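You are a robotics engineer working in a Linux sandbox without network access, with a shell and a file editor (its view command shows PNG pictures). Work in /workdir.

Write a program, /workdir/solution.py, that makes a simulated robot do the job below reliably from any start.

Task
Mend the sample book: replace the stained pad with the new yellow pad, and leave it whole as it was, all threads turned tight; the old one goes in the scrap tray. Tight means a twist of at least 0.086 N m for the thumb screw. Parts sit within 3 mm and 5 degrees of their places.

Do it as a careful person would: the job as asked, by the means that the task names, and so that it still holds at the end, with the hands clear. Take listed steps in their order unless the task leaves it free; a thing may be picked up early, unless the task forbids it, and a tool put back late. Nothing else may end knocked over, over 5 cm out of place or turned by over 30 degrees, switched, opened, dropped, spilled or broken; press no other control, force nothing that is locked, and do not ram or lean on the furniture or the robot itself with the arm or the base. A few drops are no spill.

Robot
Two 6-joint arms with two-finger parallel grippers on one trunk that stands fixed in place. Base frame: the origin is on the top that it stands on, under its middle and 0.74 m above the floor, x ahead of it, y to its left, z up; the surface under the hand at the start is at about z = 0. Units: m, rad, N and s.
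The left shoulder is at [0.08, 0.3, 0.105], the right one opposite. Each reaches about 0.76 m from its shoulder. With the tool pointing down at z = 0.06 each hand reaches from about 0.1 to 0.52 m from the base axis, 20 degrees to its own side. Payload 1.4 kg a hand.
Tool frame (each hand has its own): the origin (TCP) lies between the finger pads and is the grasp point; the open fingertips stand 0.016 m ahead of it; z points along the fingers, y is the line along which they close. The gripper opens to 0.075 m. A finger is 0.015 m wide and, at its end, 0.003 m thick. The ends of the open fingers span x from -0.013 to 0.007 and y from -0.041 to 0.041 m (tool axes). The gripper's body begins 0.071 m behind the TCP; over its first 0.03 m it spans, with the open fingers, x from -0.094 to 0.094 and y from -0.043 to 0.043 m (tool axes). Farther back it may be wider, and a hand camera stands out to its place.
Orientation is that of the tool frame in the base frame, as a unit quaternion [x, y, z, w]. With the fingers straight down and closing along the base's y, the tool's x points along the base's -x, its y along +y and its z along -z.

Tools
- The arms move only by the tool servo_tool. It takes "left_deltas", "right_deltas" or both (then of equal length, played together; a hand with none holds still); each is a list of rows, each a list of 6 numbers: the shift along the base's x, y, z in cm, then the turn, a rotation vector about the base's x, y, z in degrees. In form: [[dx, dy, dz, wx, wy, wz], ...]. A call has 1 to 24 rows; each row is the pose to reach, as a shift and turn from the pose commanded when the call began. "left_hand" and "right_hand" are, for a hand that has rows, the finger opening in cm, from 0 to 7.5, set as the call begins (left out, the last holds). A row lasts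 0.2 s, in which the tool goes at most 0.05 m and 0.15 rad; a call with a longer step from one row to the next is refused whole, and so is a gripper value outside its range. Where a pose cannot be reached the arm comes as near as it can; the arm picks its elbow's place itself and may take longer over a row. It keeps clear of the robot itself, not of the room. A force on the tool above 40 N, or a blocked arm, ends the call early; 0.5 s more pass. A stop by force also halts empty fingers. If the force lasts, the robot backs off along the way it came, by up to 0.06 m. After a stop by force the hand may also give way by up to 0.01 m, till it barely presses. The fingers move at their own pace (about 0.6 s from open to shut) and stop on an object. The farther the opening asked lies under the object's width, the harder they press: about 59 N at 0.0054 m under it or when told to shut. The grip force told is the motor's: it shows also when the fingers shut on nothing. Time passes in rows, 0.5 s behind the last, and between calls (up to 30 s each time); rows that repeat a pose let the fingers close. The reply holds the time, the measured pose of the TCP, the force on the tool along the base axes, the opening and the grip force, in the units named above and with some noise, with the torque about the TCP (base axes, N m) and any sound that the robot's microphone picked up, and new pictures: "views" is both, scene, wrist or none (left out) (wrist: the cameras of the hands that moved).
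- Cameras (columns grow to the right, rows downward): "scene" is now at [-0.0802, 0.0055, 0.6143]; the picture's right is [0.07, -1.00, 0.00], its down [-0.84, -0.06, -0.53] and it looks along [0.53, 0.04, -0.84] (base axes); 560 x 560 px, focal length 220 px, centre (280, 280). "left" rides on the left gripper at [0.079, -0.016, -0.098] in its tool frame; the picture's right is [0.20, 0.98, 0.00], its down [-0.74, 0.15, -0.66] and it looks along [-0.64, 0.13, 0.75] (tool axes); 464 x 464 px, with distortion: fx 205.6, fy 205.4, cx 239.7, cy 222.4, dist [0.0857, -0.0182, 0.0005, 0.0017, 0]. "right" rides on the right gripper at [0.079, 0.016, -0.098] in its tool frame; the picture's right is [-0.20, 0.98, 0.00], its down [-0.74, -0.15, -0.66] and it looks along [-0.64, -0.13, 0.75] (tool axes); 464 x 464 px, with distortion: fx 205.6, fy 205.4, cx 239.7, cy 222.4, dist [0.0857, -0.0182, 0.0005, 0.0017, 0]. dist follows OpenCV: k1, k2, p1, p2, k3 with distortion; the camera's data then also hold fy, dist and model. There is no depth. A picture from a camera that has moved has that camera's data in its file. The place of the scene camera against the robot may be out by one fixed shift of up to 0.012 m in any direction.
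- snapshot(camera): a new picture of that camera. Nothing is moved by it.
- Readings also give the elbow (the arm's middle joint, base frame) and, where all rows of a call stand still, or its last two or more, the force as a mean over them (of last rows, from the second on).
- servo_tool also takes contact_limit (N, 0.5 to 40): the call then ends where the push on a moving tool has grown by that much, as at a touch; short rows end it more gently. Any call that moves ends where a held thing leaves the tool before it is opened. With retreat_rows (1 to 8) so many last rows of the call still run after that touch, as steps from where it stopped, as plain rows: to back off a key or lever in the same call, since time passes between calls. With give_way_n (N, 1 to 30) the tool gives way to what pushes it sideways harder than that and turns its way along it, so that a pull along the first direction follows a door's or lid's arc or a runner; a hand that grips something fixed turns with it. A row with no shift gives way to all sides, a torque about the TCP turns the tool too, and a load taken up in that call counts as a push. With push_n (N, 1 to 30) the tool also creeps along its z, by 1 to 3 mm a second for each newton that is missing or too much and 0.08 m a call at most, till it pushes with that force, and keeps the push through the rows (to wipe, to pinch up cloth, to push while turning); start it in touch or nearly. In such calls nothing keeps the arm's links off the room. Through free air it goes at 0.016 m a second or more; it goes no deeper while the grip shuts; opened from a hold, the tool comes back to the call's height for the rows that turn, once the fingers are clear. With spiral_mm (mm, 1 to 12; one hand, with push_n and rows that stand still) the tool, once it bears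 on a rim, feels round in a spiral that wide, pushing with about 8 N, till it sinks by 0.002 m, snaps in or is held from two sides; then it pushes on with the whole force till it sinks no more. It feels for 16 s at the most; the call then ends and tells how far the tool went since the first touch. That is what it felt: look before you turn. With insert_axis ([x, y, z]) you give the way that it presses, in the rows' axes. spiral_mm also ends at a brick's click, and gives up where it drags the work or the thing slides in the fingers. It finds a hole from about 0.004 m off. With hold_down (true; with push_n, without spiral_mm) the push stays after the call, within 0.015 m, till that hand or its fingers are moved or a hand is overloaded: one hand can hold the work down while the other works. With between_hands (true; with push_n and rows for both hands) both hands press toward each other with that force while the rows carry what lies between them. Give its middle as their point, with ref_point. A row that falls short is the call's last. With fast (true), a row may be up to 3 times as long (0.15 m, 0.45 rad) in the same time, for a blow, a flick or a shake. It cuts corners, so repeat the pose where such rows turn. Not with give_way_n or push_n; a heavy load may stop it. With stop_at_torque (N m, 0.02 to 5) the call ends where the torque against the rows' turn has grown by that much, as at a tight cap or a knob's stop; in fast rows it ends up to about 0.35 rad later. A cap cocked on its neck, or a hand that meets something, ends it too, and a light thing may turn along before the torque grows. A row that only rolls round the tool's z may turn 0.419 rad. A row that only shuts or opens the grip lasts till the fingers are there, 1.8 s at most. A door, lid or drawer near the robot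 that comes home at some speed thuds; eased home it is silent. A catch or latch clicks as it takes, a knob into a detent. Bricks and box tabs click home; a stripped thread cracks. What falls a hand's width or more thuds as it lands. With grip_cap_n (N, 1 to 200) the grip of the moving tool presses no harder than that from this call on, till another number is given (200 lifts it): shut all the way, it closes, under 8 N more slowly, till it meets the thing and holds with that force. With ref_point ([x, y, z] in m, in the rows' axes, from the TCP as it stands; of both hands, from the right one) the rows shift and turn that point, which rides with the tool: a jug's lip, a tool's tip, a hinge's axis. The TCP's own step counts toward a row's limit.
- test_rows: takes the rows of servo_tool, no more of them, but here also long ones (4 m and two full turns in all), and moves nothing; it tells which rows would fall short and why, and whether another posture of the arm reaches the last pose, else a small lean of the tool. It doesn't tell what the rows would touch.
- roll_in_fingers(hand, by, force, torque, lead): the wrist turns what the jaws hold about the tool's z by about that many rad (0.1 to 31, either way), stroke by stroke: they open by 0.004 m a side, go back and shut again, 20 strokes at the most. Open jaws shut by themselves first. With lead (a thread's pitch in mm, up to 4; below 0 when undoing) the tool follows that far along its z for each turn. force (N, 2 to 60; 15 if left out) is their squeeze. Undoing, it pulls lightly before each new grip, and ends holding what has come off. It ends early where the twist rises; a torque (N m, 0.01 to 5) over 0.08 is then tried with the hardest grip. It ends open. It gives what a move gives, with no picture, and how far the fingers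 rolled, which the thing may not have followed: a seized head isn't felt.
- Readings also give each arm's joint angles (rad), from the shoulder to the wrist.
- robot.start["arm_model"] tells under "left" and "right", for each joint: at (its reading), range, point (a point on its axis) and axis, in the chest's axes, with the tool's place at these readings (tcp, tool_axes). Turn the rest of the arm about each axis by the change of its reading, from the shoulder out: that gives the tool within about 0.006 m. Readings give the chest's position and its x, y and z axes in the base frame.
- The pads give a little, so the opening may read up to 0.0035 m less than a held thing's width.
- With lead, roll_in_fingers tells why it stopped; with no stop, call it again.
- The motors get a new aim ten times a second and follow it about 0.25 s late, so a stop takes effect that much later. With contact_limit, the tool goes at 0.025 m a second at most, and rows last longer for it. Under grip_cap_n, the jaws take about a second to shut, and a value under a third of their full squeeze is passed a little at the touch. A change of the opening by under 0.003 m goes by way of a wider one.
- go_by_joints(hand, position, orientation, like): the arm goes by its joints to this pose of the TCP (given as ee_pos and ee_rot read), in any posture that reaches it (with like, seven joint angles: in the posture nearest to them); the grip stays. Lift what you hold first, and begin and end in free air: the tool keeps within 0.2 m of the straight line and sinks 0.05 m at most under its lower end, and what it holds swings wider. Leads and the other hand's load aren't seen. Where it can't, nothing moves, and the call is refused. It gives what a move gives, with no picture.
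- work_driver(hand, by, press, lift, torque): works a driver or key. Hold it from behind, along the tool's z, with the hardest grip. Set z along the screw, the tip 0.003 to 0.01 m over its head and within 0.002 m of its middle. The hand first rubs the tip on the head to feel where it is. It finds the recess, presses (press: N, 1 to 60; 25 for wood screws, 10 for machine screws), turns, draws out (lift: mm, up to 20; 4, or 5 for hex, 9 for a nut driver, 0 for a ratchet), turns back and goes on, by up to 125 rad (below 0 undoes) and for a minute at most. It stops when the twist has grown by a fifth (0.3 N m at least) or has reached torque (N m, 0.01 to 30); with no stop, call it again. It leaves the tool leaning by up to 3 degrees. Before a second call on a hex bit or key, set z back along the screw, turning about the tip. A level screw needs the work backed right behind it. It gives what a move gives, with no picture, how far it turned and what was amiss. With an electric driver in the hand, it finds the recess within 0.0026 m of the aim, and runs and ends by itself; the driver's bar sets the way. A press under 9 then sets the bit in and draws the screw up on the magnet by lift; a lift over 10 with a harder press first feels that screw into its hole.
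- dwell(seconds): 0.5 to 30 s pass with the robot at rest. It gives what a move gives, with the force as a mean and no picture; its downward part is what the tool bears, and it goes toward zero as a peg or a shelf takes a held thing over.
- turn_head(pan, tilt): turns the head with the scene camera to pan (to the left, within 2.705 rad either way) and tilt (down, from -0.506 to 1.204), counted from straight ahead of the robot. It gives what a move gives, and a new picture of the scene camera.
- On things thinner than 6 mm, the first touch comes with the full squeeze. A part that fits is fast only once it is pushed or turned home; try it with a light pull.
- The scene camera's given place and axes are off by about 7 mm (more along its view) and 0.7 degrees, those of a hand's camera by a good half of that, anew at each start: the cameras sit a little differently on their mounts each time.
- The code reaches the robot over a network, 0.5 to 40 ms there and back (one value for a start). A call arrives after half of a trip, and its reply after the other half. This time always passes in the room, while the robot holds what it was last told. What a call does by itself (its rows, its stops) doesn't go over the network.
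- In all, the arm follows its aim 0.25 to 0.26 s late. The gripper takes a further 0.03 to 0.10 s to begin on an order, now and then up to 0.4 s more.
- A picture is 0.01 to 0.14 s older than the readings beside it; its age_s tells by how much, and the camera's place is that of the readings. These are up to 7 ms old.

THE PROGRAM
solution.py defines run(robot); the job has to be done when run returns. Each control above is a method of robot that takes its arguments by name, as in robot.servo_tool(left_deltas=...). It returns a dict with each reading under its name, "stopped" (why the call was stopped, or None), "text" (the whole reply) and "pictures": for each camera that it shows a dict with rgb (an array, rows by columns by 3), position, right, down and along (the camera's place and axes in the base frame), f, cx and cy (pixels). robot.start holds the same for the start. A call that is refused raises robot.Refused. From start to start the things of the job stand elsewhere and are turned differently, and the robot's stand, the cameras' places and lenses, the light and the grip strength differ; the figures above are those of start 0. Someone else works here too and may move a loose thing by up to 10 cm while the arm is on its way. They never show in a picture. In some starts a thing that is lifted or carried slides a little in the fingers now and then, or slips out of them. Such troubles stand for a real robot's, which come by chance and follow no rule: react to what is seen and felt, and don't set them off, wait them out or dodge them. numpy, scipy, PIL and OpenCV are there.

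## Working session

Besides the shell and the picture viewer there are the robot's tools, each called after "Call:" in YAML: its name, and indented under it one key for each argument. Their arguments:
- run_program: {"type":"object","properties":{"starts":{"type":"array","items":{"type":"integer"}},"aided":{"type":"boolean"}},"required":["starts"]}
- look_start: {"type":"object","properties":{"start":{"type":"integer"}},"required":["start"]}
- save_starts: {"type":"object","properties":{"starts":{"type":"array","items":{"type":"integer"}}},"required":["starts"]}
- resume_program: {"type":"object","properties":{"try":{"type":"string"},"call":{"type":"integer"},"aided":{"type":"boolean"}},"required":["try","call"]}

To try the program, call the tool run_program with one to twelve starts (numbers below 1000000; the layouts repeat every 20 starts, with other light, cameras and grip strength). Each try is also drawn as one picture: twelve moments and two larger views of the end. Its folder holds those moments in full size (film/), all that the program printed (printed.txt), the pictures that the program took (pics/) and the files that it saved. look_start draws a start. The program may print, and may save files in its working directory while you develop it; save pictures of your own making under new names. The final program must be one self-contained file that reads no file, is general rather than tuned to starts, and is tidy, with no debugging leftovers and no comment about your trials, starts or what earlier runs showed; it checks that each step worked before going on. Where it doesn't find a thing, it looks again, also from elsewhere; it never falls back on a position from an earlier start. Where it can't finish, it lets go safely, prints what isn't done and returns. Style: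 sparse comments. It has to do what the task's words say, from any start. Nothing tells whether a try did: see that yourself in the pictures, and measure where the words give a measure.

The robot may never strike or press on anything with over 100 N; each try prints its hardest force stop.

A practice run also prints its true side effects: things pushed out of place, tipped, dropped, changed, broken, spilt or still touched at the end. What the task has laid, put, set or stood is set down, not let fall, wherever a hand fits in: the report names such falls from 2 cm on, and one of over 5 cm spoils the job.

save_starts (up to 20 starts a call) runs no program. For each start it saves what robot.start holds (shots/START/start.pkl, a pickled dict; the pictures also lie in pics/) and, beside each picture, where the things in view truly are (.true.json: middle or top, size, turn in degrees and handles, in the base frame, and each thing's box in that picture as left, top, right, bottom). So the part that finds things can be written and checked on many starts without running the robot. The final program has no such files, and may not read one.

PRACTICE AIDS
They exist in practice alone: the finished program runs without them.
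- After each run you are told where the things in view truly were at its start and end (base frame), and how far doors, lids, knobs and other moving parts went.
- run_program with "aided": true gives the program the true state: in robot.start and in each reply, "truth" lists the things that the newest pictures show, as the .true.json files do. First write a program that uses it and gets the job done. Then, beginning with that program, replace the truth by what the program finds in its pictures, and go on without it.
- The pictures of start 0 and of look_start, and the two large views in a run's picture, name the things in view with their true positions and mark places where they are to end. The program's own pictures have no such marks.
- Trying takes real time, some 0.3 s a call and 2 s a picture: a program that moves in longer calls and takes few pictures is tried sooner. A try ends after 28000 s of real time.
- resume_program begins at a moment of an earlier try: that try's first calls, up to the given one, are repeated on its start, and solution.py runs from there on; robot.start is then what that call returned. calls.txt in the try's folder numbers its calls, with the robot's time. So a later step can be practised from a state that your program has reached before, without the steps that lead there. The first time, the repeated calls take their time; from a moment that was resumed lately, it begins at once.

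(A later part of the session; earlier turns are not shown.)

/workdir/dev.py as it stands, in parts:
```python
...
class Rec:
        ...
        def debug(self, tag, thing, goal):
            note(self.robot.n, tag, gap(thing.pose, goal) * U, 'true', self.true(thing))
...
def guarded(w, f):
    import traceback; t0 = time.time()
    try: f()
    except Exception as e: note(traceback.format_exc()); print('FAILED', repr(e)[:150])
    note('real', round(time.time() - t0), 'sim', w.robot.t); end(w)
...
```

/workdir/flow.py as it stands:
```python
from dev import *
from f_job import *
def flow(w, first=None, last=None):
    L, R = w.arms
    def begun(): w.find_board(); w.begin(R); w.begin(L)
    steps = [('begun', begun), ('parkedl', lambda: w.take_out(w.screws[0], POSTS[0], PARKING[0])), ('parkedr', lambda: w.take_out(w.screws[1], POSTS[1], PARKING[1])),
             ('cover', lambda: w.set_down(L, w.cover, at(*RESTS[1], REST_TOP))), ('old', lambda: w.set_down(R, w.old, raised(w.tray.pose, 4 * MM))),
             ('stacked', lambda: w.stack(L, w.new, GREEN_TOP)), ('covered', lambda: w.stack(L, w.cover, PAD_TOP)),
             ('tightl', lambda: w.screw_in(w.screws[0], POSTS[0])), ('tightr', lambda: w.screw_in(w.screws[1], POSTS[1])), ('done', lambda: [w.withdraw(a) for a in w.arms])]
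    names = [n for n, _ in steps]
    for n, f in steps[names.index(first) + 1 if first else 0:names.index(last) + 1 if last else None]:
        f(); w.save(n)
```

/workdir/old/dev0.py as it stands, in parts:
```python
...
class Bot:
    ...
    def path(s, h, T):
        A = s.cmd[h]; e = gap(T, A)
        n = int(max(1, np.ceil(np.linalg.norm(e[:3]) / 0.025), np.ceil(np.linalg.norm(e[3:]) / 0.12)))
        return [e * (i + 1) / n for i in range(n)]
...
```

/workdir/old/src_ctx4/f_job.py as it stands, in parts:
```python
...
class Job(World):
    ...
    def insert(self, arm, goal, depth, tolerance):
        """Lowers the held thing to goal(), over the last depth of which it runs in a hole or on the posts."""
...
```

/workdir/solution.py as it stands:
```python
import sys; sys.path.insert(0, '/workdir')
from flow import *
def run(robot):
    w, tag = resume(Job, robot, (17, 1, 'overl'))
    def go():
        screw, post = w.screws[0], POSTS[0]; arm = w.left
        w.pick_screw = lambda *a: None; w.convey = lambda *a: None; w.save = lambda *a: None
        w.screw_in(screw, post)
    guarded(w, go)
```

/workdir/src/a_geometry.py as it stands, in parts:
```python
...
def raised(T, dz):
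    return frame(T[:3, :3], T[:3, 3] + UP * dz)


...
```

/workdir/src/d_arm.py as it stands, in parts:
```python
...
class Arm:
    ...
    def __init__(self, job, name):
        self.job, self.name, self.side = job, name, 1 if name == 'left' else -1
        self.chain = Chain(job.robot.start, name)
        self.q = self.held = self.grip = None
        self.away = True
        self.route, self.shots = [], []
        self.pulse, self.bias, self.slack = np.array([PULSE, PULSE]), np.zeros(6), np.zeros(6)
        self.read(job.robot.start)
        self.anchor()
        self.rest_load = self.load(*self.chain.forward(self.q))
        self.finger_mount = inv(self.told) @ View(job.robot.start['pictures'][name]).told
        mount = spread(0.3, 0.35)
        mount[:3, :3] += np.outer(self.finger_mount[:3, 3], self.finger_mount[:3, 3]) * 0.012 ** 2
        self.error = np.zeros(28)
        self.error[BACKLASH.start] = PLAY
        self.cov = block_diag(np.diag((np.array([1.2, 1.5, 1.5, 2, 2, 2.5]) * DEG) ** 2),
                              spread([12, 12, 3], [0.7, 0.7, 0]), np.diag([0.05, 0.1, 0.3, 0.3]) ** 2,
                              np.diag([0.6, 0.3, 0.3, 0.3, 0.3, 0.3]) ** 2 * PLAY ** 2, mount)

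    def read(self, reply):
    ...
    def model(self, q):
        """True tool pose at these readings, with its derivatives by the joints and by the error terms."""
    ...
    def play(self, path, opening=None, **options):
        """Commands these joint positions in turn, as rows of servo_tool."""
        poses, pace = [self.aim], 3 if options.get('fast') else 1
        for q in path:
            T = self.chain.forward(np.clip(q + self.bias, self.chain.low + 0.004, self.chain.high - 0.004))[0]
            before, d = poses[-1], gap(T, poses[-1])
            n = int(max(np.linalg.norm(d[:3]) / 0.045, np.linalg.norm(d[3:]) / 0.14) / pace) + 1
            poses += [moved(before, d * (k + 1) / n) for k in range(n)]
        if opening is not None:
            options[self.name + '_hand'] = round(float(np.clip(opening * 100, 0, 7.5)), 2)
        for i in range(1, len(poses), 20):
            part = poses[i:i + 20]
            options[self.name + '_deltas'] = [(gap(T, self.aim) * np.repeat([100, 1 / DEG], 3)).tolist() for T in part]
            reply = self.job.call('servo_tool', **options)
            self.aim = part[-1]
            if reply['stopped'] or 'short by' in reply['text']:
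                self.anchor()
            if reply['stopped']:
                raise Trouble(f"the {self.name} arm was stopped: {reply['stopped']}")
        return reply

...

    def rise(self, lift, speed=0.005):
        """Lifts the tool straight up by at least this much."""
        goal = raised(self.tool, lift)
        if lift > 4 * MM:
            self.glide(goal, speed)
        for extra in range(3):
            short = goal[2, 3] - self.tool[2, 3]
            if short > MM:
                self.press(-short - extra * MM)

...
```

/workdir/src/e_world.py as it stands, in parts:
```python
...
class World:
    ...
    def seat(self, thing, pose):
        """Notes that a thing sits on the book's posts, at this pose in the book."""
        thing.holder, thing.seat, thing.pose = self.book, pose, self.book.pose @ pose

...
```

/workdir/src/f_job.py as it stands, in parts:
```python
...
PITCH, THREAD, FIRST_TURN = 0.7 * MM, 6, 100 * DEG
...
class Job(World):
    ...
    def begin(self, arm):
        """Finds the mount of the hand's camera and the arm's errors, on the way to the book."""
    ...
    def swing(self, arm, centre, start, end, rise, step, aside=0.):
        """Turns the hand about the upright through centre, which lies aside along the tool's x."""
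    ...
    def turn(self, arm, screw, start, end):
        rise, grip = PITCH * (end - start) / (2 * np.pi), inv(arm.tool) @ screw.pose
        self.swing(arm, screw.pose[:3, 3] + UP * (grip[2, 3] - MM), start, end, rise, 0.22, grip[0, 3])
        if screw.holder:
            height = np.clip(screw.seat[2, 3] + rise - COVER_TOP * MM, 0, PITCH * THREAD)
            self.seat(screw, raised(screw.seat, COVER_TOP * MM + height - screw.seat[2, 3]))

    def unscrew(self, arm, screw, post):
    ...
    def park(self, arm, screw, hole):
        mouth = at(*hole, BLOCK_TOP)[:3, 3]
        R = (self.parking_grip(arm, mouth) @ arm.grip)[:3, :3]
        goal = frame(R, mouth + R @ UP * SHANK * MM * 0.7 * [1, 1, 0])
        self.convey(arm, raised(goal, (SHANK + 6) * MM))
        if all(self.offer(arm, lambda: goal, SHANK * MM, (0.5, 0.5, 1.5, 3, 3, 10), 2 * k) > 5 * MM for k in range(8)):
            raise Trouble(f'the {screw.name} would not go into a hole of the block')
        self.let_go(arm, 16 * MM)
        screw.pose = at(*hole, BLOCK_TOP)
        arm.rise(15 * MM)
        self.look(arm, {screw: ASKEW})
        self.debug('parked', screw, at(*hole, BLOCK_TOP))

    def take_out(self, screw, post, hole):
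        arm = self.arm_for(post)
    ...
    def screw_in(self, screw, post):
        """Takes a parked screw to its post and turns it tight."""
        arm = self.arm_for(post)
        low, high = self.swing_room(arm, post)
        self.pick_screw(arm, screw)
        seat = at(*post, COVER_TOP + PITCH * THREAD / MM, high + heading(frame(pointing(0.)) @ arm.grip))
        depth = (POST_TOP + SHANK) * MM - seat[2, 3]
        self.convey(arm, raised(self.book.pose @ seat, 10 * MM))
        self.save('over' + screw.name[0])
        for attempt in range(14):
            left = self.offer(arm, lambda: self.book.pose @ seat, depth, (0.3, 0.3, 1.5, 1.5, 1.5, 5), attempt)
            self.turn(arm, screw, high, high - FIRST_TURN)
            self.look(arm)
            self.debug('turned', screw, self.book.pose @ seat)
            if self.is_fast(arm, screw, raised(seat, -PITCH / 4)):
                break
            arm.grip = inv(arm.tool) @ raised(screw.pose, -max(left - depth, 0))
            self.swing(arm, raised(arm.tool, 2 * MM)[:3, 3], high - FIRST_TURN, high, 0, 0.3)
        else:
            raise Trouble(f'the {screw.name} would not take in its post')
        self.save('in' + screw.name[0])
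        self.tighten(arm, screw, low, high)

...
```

Call:
resume_program:
  try: "017_start1"
  call: 481
  aided: true

```text
start 1: the program ran to its end; ended at 1205 s after 372 calls; force stops 0; side effects: samples screw0 is still touched; picture: runs/020_start1/film.png
truly, at the start (base frame, m): blue pad middle [0.332, 0.023, 0.02], turned -90.0 degrees; green pad middle [0.332, 0.023, 0.029], turned -90.0 degrees; yellow pad middle [0.272, 0.248, 0.025], turned -90.0 degrees; titled cover middle [0.332, 0.023, 0.045], turned -90.0 degrees; thumb screw middle [0.347, 0.078, 0.049], turned -90.0 degrees; thumb screw middle [0.347, -0.032, 0.049], turned -90.0 degrees; stained pad middle [0.332, 0.023, 0.038], turned -90.0 degrees; scrap tray top [0.277, -0.202, 0.016], turned -90.0 degrees; scrap tray middle [0.277, -0.202, 0.023], turned -90.0 degrees; grey work board middle [0.357, 0.023, 0.012], turned -90.0 degrees; back cover middle [0.332, 0.023, 0.029], turned -90.0 degrees; leaflet middle [0.634, 0.02, 0.133], turned -87.0 degrees; blue paste cloth middle [0.282, -0.62, 0.027], its own corners [[0.344, -0.62, 0.015], [0.302, -0.696, 0.006], [0.351, -0.654, 0.006], [0.242, -0.529, 0.001]], 20% lying open; rag tray middle [0.387, -0.632, 0.007], turned -90.0 degrees; yellow duster middle [0.514, -0.643, 0.024], its own corners [[0.421, -0.615, 0.007], [0.455, -0.665, 0.006], [0.565, -0.721, 0.006], [0.52, -0.542, 0.016]], 25% lying open
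truly, at the end (base frame, m): blue pad middle [0.333, 0.022, 0.021], turned -90.0 degrees; green pad middle [0.333, 0.022, 0.03], turned -90.0 degrees; yellow pad middle [0.332, 0.023, 0.039], turned -90.0 degrees; titled cover middle [0.333, 0.023, 0.045], turned -90.0 degrees; thumb screw middle [0.352, 0.077, 0.066], turned 54.0 degrees; thumb screw middle [0.442, -0.002, 0.027], turned 62.0 degrees; stained pad middle [0.278, -0.202, 0.021], turned -90.0 degrees; scrap tray top [0.277, -0.202, 0.016], turned -90.0 degrees; back cover middle [0.333, 0.023, 0.029], turned -90.0 degrees; grey work board middle [0.357, 0.023, 0.012], turned -90.0 degrees; scrap tray middle [0.277, -0.202, 0.023], turned -90.0 degrees; leaflet middle [0.634, 0.02, 0.133], turned -87.0 degrees; blue paste cloth middle [0.282, -0.62, 0.027], its own corners [[0.344, -0.62, 0.015], [0.302, -0.696, 0.006], [0.351, -0.654, 0.006], [0.242, -0.529, 0.001]], 20% lying open; rag tray middle [0.387, -0.632, 0.007], turned -90.0 degrees; yellow duster middle [0.514, -0.643, 0.024], its own corners [[0.421, -0.615, 0.007], [0.455, -0.665, 0.006], [0.565, -0.721, 0.006], [0.52, -0.542, 0.016]], 25% lying open
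FAILED Trouble('the left thumb screw would not take in its post')
```

```bash
cd /workdir && cut -c1-130 runs/020_start1/notes.txt | head -70; grep -v " look " runs/020_start1/notes.txt | cut -c1-130 | tail -50
```

```text
resumed (17, 1, 'overl')
482 look l [15.9 54.6 83.5] jump [ 0.2 -1.   0.1 -0.1  0.   0. ] book [ 0.5 -0.5 -0.   0.1] w0 work:501/0.86 book:148/0.47 stai:43
504 look l [16.1 55.  82.6] jump [-0.4  0.5  0.3  0.   0.1 -0.1] book [ 0.5 -0.5 -0.   0.1] w0 work:400/0.96 cove:264/0.96 righ:48
510 look l [16.7 54.8 82.1] jump [ 0.  -0.1  0.1 -0.  -0.  -0. ] book [ 0.5 -0.5 -0.   0.1] w0 work:395/0.97 cove:266/0.95 righ:43
510 above [ 0.83 -0.51  8.16  0.42 -0.07 -0.58] true ([17, 55, 62], 147.0, 0)
511 pressed [-0.14 -0.15  1.47  0.99  0.93 -0.6 ] true ([17, 56, 56], 147.0, 1)
512 look l [16.3 55.  75.9] jump [ 0.2  0.1  0.5 -0.  -0.1  0. ] book [ 0.5 -0.5 -0.   0.1] w0 work:393/0.96 cove:269/0.96 righ:49
512 down [ 0.06 -0.03  2.    0.94  0.84 -0.57] true ([17, 56, 56], 147.0, 1)
514 look l [17.2 57.9 76.6] jump [ 0.9  0.6 -0.8  0.1 -0.   0.1] book [ 0.5 -0.5 -0.   0.1] w0 work:436/0.92 book:115/0.83 stai:4/
514 turned [  1.24   3.99   2.69   0.61  -0.67 -98.64] true ([18, 57, 57], 48.0, 1)
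516 look l [17.5 57.5 80.9] jump [-0.3 -0.2 -0.5  0.1  0.1 -0.1] book [ 0.6 -0.6  0.1  0.1] w2 work:435/0.94 book:119/0.86 stai:6/
516 lifted 4.2 follows 0.4 [  16.71   58.46   58.11    0.94   -1.46 -107.04] true ([19, 57, 62], 48.0, 1)
518 look l [15.8 57.  84.8] jump [-0.4 -0.7  0.9 -0.1 -0.1 -0.2] book [ 0.5 -0.5 -0.   0.1] w0 work:402/0.96 cove:262/0.97 righ:45
520 look l [16.8 55.4 80. ] jump [-0.   0.3 -0.3  0.1  0.   0.1] book [ 0.5 -0.5 -0.   0.1] w0 work:398/0.95 cove:265/0.97 righ:46
525 look l [16.7 55.3 81.5] jump [ 0.1  0.1  0.2 -0.  -0.   0. ] book [ 0.5 -0.5 -0.   0.1] w0 work:396/0.95 cove:265/0.95 righ:46
525 above [ 0.62 -0.04  7.57  0.07  0.15 -0.62] true ([17, 56, 62], 146.0, 0)
526 pressed [-0.35  0.51  1.42  0.54  1.09 -0.62] true ([16, 56, 56], 146.0, 1)
527 look l [16.4 55.6 75.9] jump [ 0.2 -0.1  0.6 -0.  -0.1 -0. ] book [ 0.5 -0.5 -0.   0.1] w0 work:389/0.95 cove:272/0.96 righ:48
527 down [-0.09  0.43  1.98  0.5   0.99 -0.63] true ([16, 56, 56], 146.0, 1)
529 look l [17.1 55.9 77.3] jump [ 0.3  0.1 -1.1  0.1  0.1  0.2] book [ 0.6 -0.5 -0.   0.1] w0 work:440/0.91 book:110/0.88 stai:5/
529 turned [  1.06   2.03   3.33   0.12  -0.72 -98.61] true ([18, 55, 58], 48.0, 1)
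531 look l [17.3 55.7 79.7] jump [-0.5 -0.4 -0.5  0.1  0.1 -0.1] book [ 0.7 -0.7 -0.1  0.1] w1 work:433/0.94 book:119/0.89 stai:7/
531 lifted 2.4 follows -0.1 [  16.36   56.69   56.94    0.35   -1.2  -106.99] true ([18, 55, 60], 48.0, 1)
533 look l [15.1 53.3 81.8] jump [-0.4 -0.   0.8 -0.1 -0.1 -0.2] book [ 0.6 -0.5 -0.   0.1] w0 work:395/0.95 cove:267/0.96 righ:45
540 look l [17.4 54.4 81.6] jump [ 0.5  0.2  0.1 -0.  -0.1  0.1] book [ 0.6 -0.5 -0.   0. ] w0 work:398/0.95 cove:266/0.97 righ:45
544 look l [16.8 54.5 81.8] jump [-0.1 -0.   0.  -0.   0.   0. ] book [ 0.6 -0.5 -0.   0. ] w0 work:392/0.96 cove:267/0.96 righ:46
544 above [ 0.52 -0.8   7.77 -0.1   0.07 -0.26] true ([17, 55, 62], 147.0, 0)
545 pressed [-0.77 -0.98  0.85  0.4   1.07 -0.28] true ([16, 55, 56], 147.0, 1)
546 look l [16.1 54.4 75.4] jump [ 0.2  0.3  0.6 -0.  -0.1  0. ] book [ 0.6 -0.5 -0.   0. ] w0 work:392/0.97 cove:276/0.97 righ:49
546 down [-0.57 -0.73  1.41  0.37  1.01 -0.21] true ([16, 55, 56], 147.0, 1)
548 look l [15.8 53.8 77. ] jump [ 0.1 -0.3 -0.7  0.   0.   0. ] book [ 0.6 -0.6 -0.  -0. ] w1 work:434/0.93 book:117/0.94 stai:7/
548 turned [ -0.29  -0.12   2.91  -0.01  -0.85 -98.76] true ([17, 53, 58], 48.0, 1)
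550 look l [16.1 53.7 81.2] jump [-0.2  0.1 -0.6  0.1  0.1 -0. ] book [ 1.1 -1.  -0.1 -0.2] w1 work:459/0.90 book:142/0.53 stai:9/
550 lifted 4.2 follows 0.1 [  15.32   54.61   58.31    0.28   -1.64 -107.24] true ([17, 53, 62], 48.0, 1)
552 look l [12.8 52.1 85.9] jump [-0.6 -0.2  1.  -0.1 -0.1 -0.3] book [ 0.6 -0.6 -0.  -0. ] w0 work:386/0.95 cove:267/0.96 righ:43
558 look l [17.7 55.6 81.2] jump [ 0.5  0.4 -0.4  0.  -0.   0.1] book [ 0.6 -0.7 -0.  -0.1] w0 work:401/0.96 cove:264/0.95 righ:47
561 look l [17.4 55.3 82.4] jump [-0.   0.   0.1 -0.  -0.   0. ] book [ 0.6 -0.7 -0.  -0.1] w0 work:397/0.95 cove:262/0.97 righ:47
561 above [ 1.11  0.23  8.32 -0.21 -0.18  0.2 ] true ([18, 56, 63], 147.0, 0)
562 pressed [0.03 0.77 1.38 0.38 0.82 0.18] true ([17, 56, 56], 147.0, 1)
563 look l [16.8 55.6 76.2] jump [ 0.1 -0.   0.7 -0.1 -0.1  0. ] book [ 0.5 -0.8 -0.  -0.2] w0 work:394/0.97 cove:270/0.96 righ:49
563 down [0.14 0.87 2.05 0.32 0.72 0.32] true ([17, 56, 56], 147.0, 1)
565 look l [15.2 56.6 77.1] jump [-0.4 -0.2 -0.6  0.1  0.1  0.2] book [ 0.6 -0.7 -0.  -0.2] w0 work:438/0.92 book:119/0.88 stai:6/
565 turned [ -1.03   2.96   2.96   0.11  -0.59 -98.12] true ([16, 56, 58], 48.0, 0)
567 look l [15.5 56.3 81.8] jump [-0.2 -0.3 -0.6  0.1  0.1 -0.1] book [ 0.9 -1.3 -0.5 -0.4] w1 work:443/0.90 book:150/0.41 stai:8/
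567 lifted 4.6 follows -0.9 [  14.69   57.48   58.79    0.38   -1.41 -106.53] true ([17, 56, 62], 48.0, 1)
569 look l [13.9 55.2 84.8] jump [-0.1 -0.1  0.6 -0.1 -0.1 -0.1] book [ 0.7 -0.7 -0.  -0.2] w0 work:393/0.96 cove:264/0.96 righ:46
582 look l [16.8 55.  82.5] jump [ 0.4  0.4  0.2 -0.  -0.   0.1] book [ 0.7 -0.7 -0.  -0.2] w0 work:396/0.96 cove:264/0.95 righ:46
587 look l [16.6 54.3 81.5] jump [ 0.   0.  -0.3 -0.   0.1  0. ] book [ 0.7 -0.6 -0.  -0.2] w0 work:392/0.97 cove:269/0.95 righ:47
587 above [-0.01 -0.7   7.39 -0.16  0.18  0.05] true ([17, 55, 62], 146.0, 0)
588 pressed [-0.67 -0.31  1.83  0.22  0.99  0.1 ] true ([16, 55, 56], 146.0, 1)
589 look l [16.1 54.6 76.3] jump [-0.1  0.   0.3  0.  -0.  -0. ] book [ 0.7 -0.6 -0.  -0.1] w0 work:388/0.96 cove:271/0.96 righ:50
589 down [-0.71 -0.35  2.13  0.24  0.95  0.03] true ([16, 55, 56], 146.0, 1)
591 look l [15.7 54.1 78.2] jump [-0.1 -0.5 -0.1 -0.1  0.   0.1] book [ 0.8 -0.6 -0.  -0.2] w0 work:434/0.93 book:117/0.91 stai:7/
591 turned [ -0.51   0.23   4.03  -0.01  -0.92 -98.49] true ([17, 54, 59], 48.0, 1)
593 look l [16.  53.9 82.2] jump [-0.4  0.1 -0.9  0.1  0.2 -0. ] book [ 1.  -0.9 -0.1 -0.1] w0 work:451/0.92 book:128/0.67 stai:9/
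593 lifted 4.0 follows 0.1 [  15.13   54.81   59.25    0.26   -1.71 -106.87] true ([17, 53, 63], 48.0, 1)
595 look l [14.1 51.4 87. ] jump [ 0.1 -0.2  0.9 -0.1 -0.2 -0.1] book [ 0.8 -0.6 -0.  -0.1] w0 work:389/0.97 cove:265/0.97 righ:44
601 look l [18.  54.3 82.8] jump [ 0.2  0.3  0.1 -0.   0.   0.1] book [ 0.7 -0.6 -0.  -0.1] w0 work:396/0.95 cove:263/0.95 righ:47
601 above [ 1.57 -0.7   8.58  0.   -0.3   0.03] true ([19, 55, 63], 146.0, 0)
602 pressed [ 0.57 -0.21  1.85  0.56  0.7  -0.06] true ([18, 55, 56], 146.0, 1)
603 look l [17.5 54.6 76.2] jump [ 0.1 -0.   0.2 -0.  -0.   0.1] book [ 0.7 -0.6 -0.  -0.1] w0 work:393/0.97 cove:270/0.95 righ:49
603 down [ 0.75 -0.19  2.06  0.54  0.66  0.03] true ([18, 55, 56], 146.0, 1)
605 look l [18.6 55.4 78.5] jump [-0.   0.2 -0.7  0.1  0.1  0. ] book [ 0.8 -0.6 -0.  -0.1] w0 work:434/0.94 book:105/0.88 stai:5/
605 turned [  2.38   1.65   4.27   0.22  -0.73 -98.32] true ([20, 55, 59], 48.0, 0)
608 look l [19.1 55.1 84.6] jump [-0.3 -0.2 -0.2  0.   0.  -0.1] book [ 0.8 -0.4  0.2 -0.2] w0 work:459/0.89 book:127/0.72 stai:8/
608 lifted 6.1 follows 0.0 [  18.34   56.01   61.55    0.6    -1.88 -106.68] true ([20, 54, 65], 48.0, 1)
610 look l [18.6 54.7 87.7] jump [ 0.1 -0.2  0.7 -0.1 -0.1 -0.1] book [ 0.8 -0.6 -0.  -0.2] w0 work:398/0.95 cove:263/0.95 righ:46
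616 look l [17.  55.5 81.9] jump [ 0.2 -0.1 -0.1 -0.  -0.   0.1] book [ 0.8 -0.6 -0.  -0.2] w0 work:398/0.97 cove:262/0.95 righ:48
616 above [ 0.36  0.48  7.75 -0.07  0.03  0.19] true ([18, 56, 62], 146.0, 0)
617 pressed [-0.21  0.83  1.88  0.4   0.81  0.22] true ([17, 57, 56], 146.0, 1)
618 down [-0.35  1.01  2.1   0.37  0.88  0.27] true ([17, 57, 56], 146.0, 1)
620 turned [  0.55   2.98   3.89   0.15  -0.89 -98.29] true ([18, 56, 58], 47.0, 1)
622 lifted 5.9 follows 0.1 [  16.61   57.34   61.01    0.56   -2.03 -106.65] true ([19, 56, 64], 47.0, 2)
681 above [ 0.46 -1.03  7.59 -0.38  0.27  0.23] true ([18, 55, 61], 146.0, 1)
682 pressed [-0.24 -0.45  1.79  0.1   1.08  0.22] true ([17, 55, 56], 146.0, 1)
683 down [-0.2  -0.75  2.08  0.07  1.04  0.17] true ([17, 55, 56], 146.0, 1)
685 turned [  1.39   1.32   3.45  -0.01  -1.11 -98.33] true ([19, 55, 58], 47.0, 1)
687 lifted 3.9 follows -0.0 [  17.01   56.17   58.5     0.25   -1.81 -106.78] true ([19, 55, 62], 47.0, 1)
699 above [ 2.02  0.18  8.17  0.09  0.11 -0.26] true ([19, 56, 62], 145.0, 0)
700 pressed [ 1.41  0.86  1.8   0.63  1.02 -0.23] true ([19, 56, 56], 145.0, 1)
701 down [ 1.29  0.7   2.07  0.6   0.98 -0.26] true ([19, 56, 56], 145.0, 1)
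703 turned [  3.13   3.27   3.04   0.24  -0.82 -98.28] true ([21, 57, 58], 47.0, 1)
705 lifted 3.1 follows 0.4 [  18.81   57.86   57.36    0.47   -1.41 -106.64] true ([21, 56, 61], 47.0, 1)
742 above [-0.19 -0.39  7.97  0.23  0.52 -1.23] true ([17, 56, 62], 144.0, 1)
743 pressed [-0.68  0.22  1.62  0.75  1.37 -1.2 ] true ([16, 56, 56], 144.0, 2)
744 down [-0.81 -0.07  2.05  0.73  1.34 -1.29] true ([16, 56, 56], 144.0, 2)
746 turned [  0.68   1.52   4.29   0.19  -1.07 -98.32] true ([18, 55, 59], 47.0, 1)
748 lifted 3.7 follows -0.4 [  16.38   56.17   59.16    0.48   -1.81 -106.67] true ([19, 55, 63], 47.0, 1)
758 above [ 1.14 -1.32  7.84 -0.23 -0.03 -0.08] true ([18, 55, 62], 145.0, 0)
759 pressed [ 0.17 -0.86  1.84  0.27  0.85 -0.07] true ([18, 56, 56], 145.0, 1)
760 down [ 0.54 -0.89  2.1   0.25  0.81 -0.06] true ([18, 56, 56], 145.0, 1)
762 turned [  2.91   0.83   3.71   0.09  -1.11 -98.36] true ([21, 55, 58], 47.0, 1)
764 lifted 3.9 follows 0.2 [  18.66   55.46   58.85    0.37   -1.91 -106.79] true ([21, 55, 62], 46.0, 1)
794 above [ 1.08  0.77  8.23  0.22  0.43 -0.56] true ([18, 57, 62], 144.0, 1)
795 pressed [ 0.17  1.18  1.9   0.71  1.38 -0.49] true ([18, 57, 56], 144.0, 2)
796 down [ 0.3   0.96  2.11  0.67  1.35 -0.55] true ([18, 57, 56], 144.0, 2)
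798 turned [  1.66   2.76   4.68   0.18  -1.1  -98.27] true ([19, 57, 59], 46.0, 1)
800 lifted 6.8 follows -0.3 [  18.     56.9    62.68    0.73   -2.71 -106.73] true ([20, 56, 66], 46.0, 2)
829 above [-0.41 -0.98  8.14 -0.05 -0.07 -0.25] true ([17, 56, 63], 144.0, 0)
830 pressed [-1.08 -0.44  1.83  0.46  0.8  -0.21] true ([16, 56, 56], 144.0, 1)
831 down [-1.13 -0.66  2.04  0.46  0.8  -0.31] true ([16, 56, 56], 144.0, 1)
833 turned [ -0.27   1.13   4.82   0.29  -1.06 -98.57] true ([17, 56, 59], 46.0, 1)
835 lifted 4.4 follows -0.0 [  15.13   55.75   60.44    0.6    -1.85 -106.92] true ([18, 55, 64], 46.0, 1)
845 above [ 1.77 -0.69  7.3   0.08  0.07  0.21] true ([19, 56, 61], 145.0, 0)
846 pressed [ 1.12 -0.37  1.89  0.53  0.78  0.34] true ([18, 57, 57], 145.0, 1)
847 down [ 1.21 -0.34  2.42  0.49  0.73  0.35] true ([18, 57, 57], 145.0, 1)
849 turned [  2.62   0.24   4.02   0.28  -0.93 -98.71] true ([20, 55, 59], 46.0, 1)
852 lifted 4.3 follows 0.1 [  18.11   54.83   59.52    0.61   -1.72 -107.14] true ([21, 54, 63], 46.0, 1)
Traceback (most recent call last):
  File "/workdir/dev.py", line 70, in guarded
    try: f()
         ~^^
  File "solution.py", line 8, in go
    w.screw_in(screw, post)
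    ~~~~~~~~~~^^^^^^^^^^^^^
  File "/workdir/src/f_job.py", line 271, in screw_in
    raise Trouble(f'the {screw.name} would not take in its post')
d_arm.Trouble: the left thumb screw would not take in its post

real 494 sim 1205.1
```

```bash
cd /workdir && python - <<'EOF'
p='src/d_arm.py'; s=open(p).read()
s=s.replace("self.q = self.held = self.grip = None","self.q = self.command = self.held = self.grip = None")
s=s.replace('''        poses, pace = [self.aim], 3 if options.get('fast') else 1
''','''        poses, pace, self.command = [self.aim], 3 if options.get('fast') else 1, path[-1]
''')
s=s.replace('''    def rise(self''','''    def roll(self, yaw):
        """Turns the hand by its last joint alone, so that a push is kept."""
        turn = np.eye(6)[5] * yaw / self.model(self.q)[1][5, 5]
        self.play([self.command + turn * t for t in np.linspace(0, 1, 12).tolist() + [1, 1]])

    def rise(self''')
open(p,'w').write(s)
p='src/f_job.py'; s=open(p).read()
s=s.replace('''            self.turn(arm, screw, high, high - FIRST_TURN)
''','''            arm.roll(-FIRST_TURN)
''').replace('''            self.swing(arm, raised(arm.tool, 2 * MM)[:3, 3], high - FIRST_TURN, high, 0, 0.3)
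''','''            arm.rise(2 * MM)
            arm.roll(FIRST_TURN)
''')
s=s.replace('''        self.debug('parked', screw, at(*hole, BLOCK_TOP))
''','''        self.debug('parked', screw, at(*hole, BLOCK_TOP))
        screw.pose = at(*screw.pose[:2, 3] / MM, BLOCK_TOP)
''')
s=s.replace("grip[2, 3] - MM), start","grip[2, 3] - 2 * MM), start")
s=s.replace('''        if screw.holder:
            height = np.clip(screw.seat[2, 3] + rise - COVER_TOP * MM, 0, PITCH * THREAD)
            self.seat(screw, raised(screw.seat, COVER_TOP * MM + height - screw.seat[2, 3]))
''','''        height = np.clip(screw.seat[2, 3] + rise - COVER_TOP * MM, 0, PITCH * THREAD)
        self.seat(screw, raised(screw.seat, COVER_TOP * MM + height - screw.seat[2, 3]))
''')
open(p,'w').write(s)
EOF
cat > stub.py <<'EOF'
import sys; sys.path.insert(0, '/workdir')
from flow import *
def run(robot):
    w = begin(Job, robot)
    guarded(w, lambda: flow(w))
EOF
cp stub.py solution.py; python -c "import flow"
```

```text
(no output)
```

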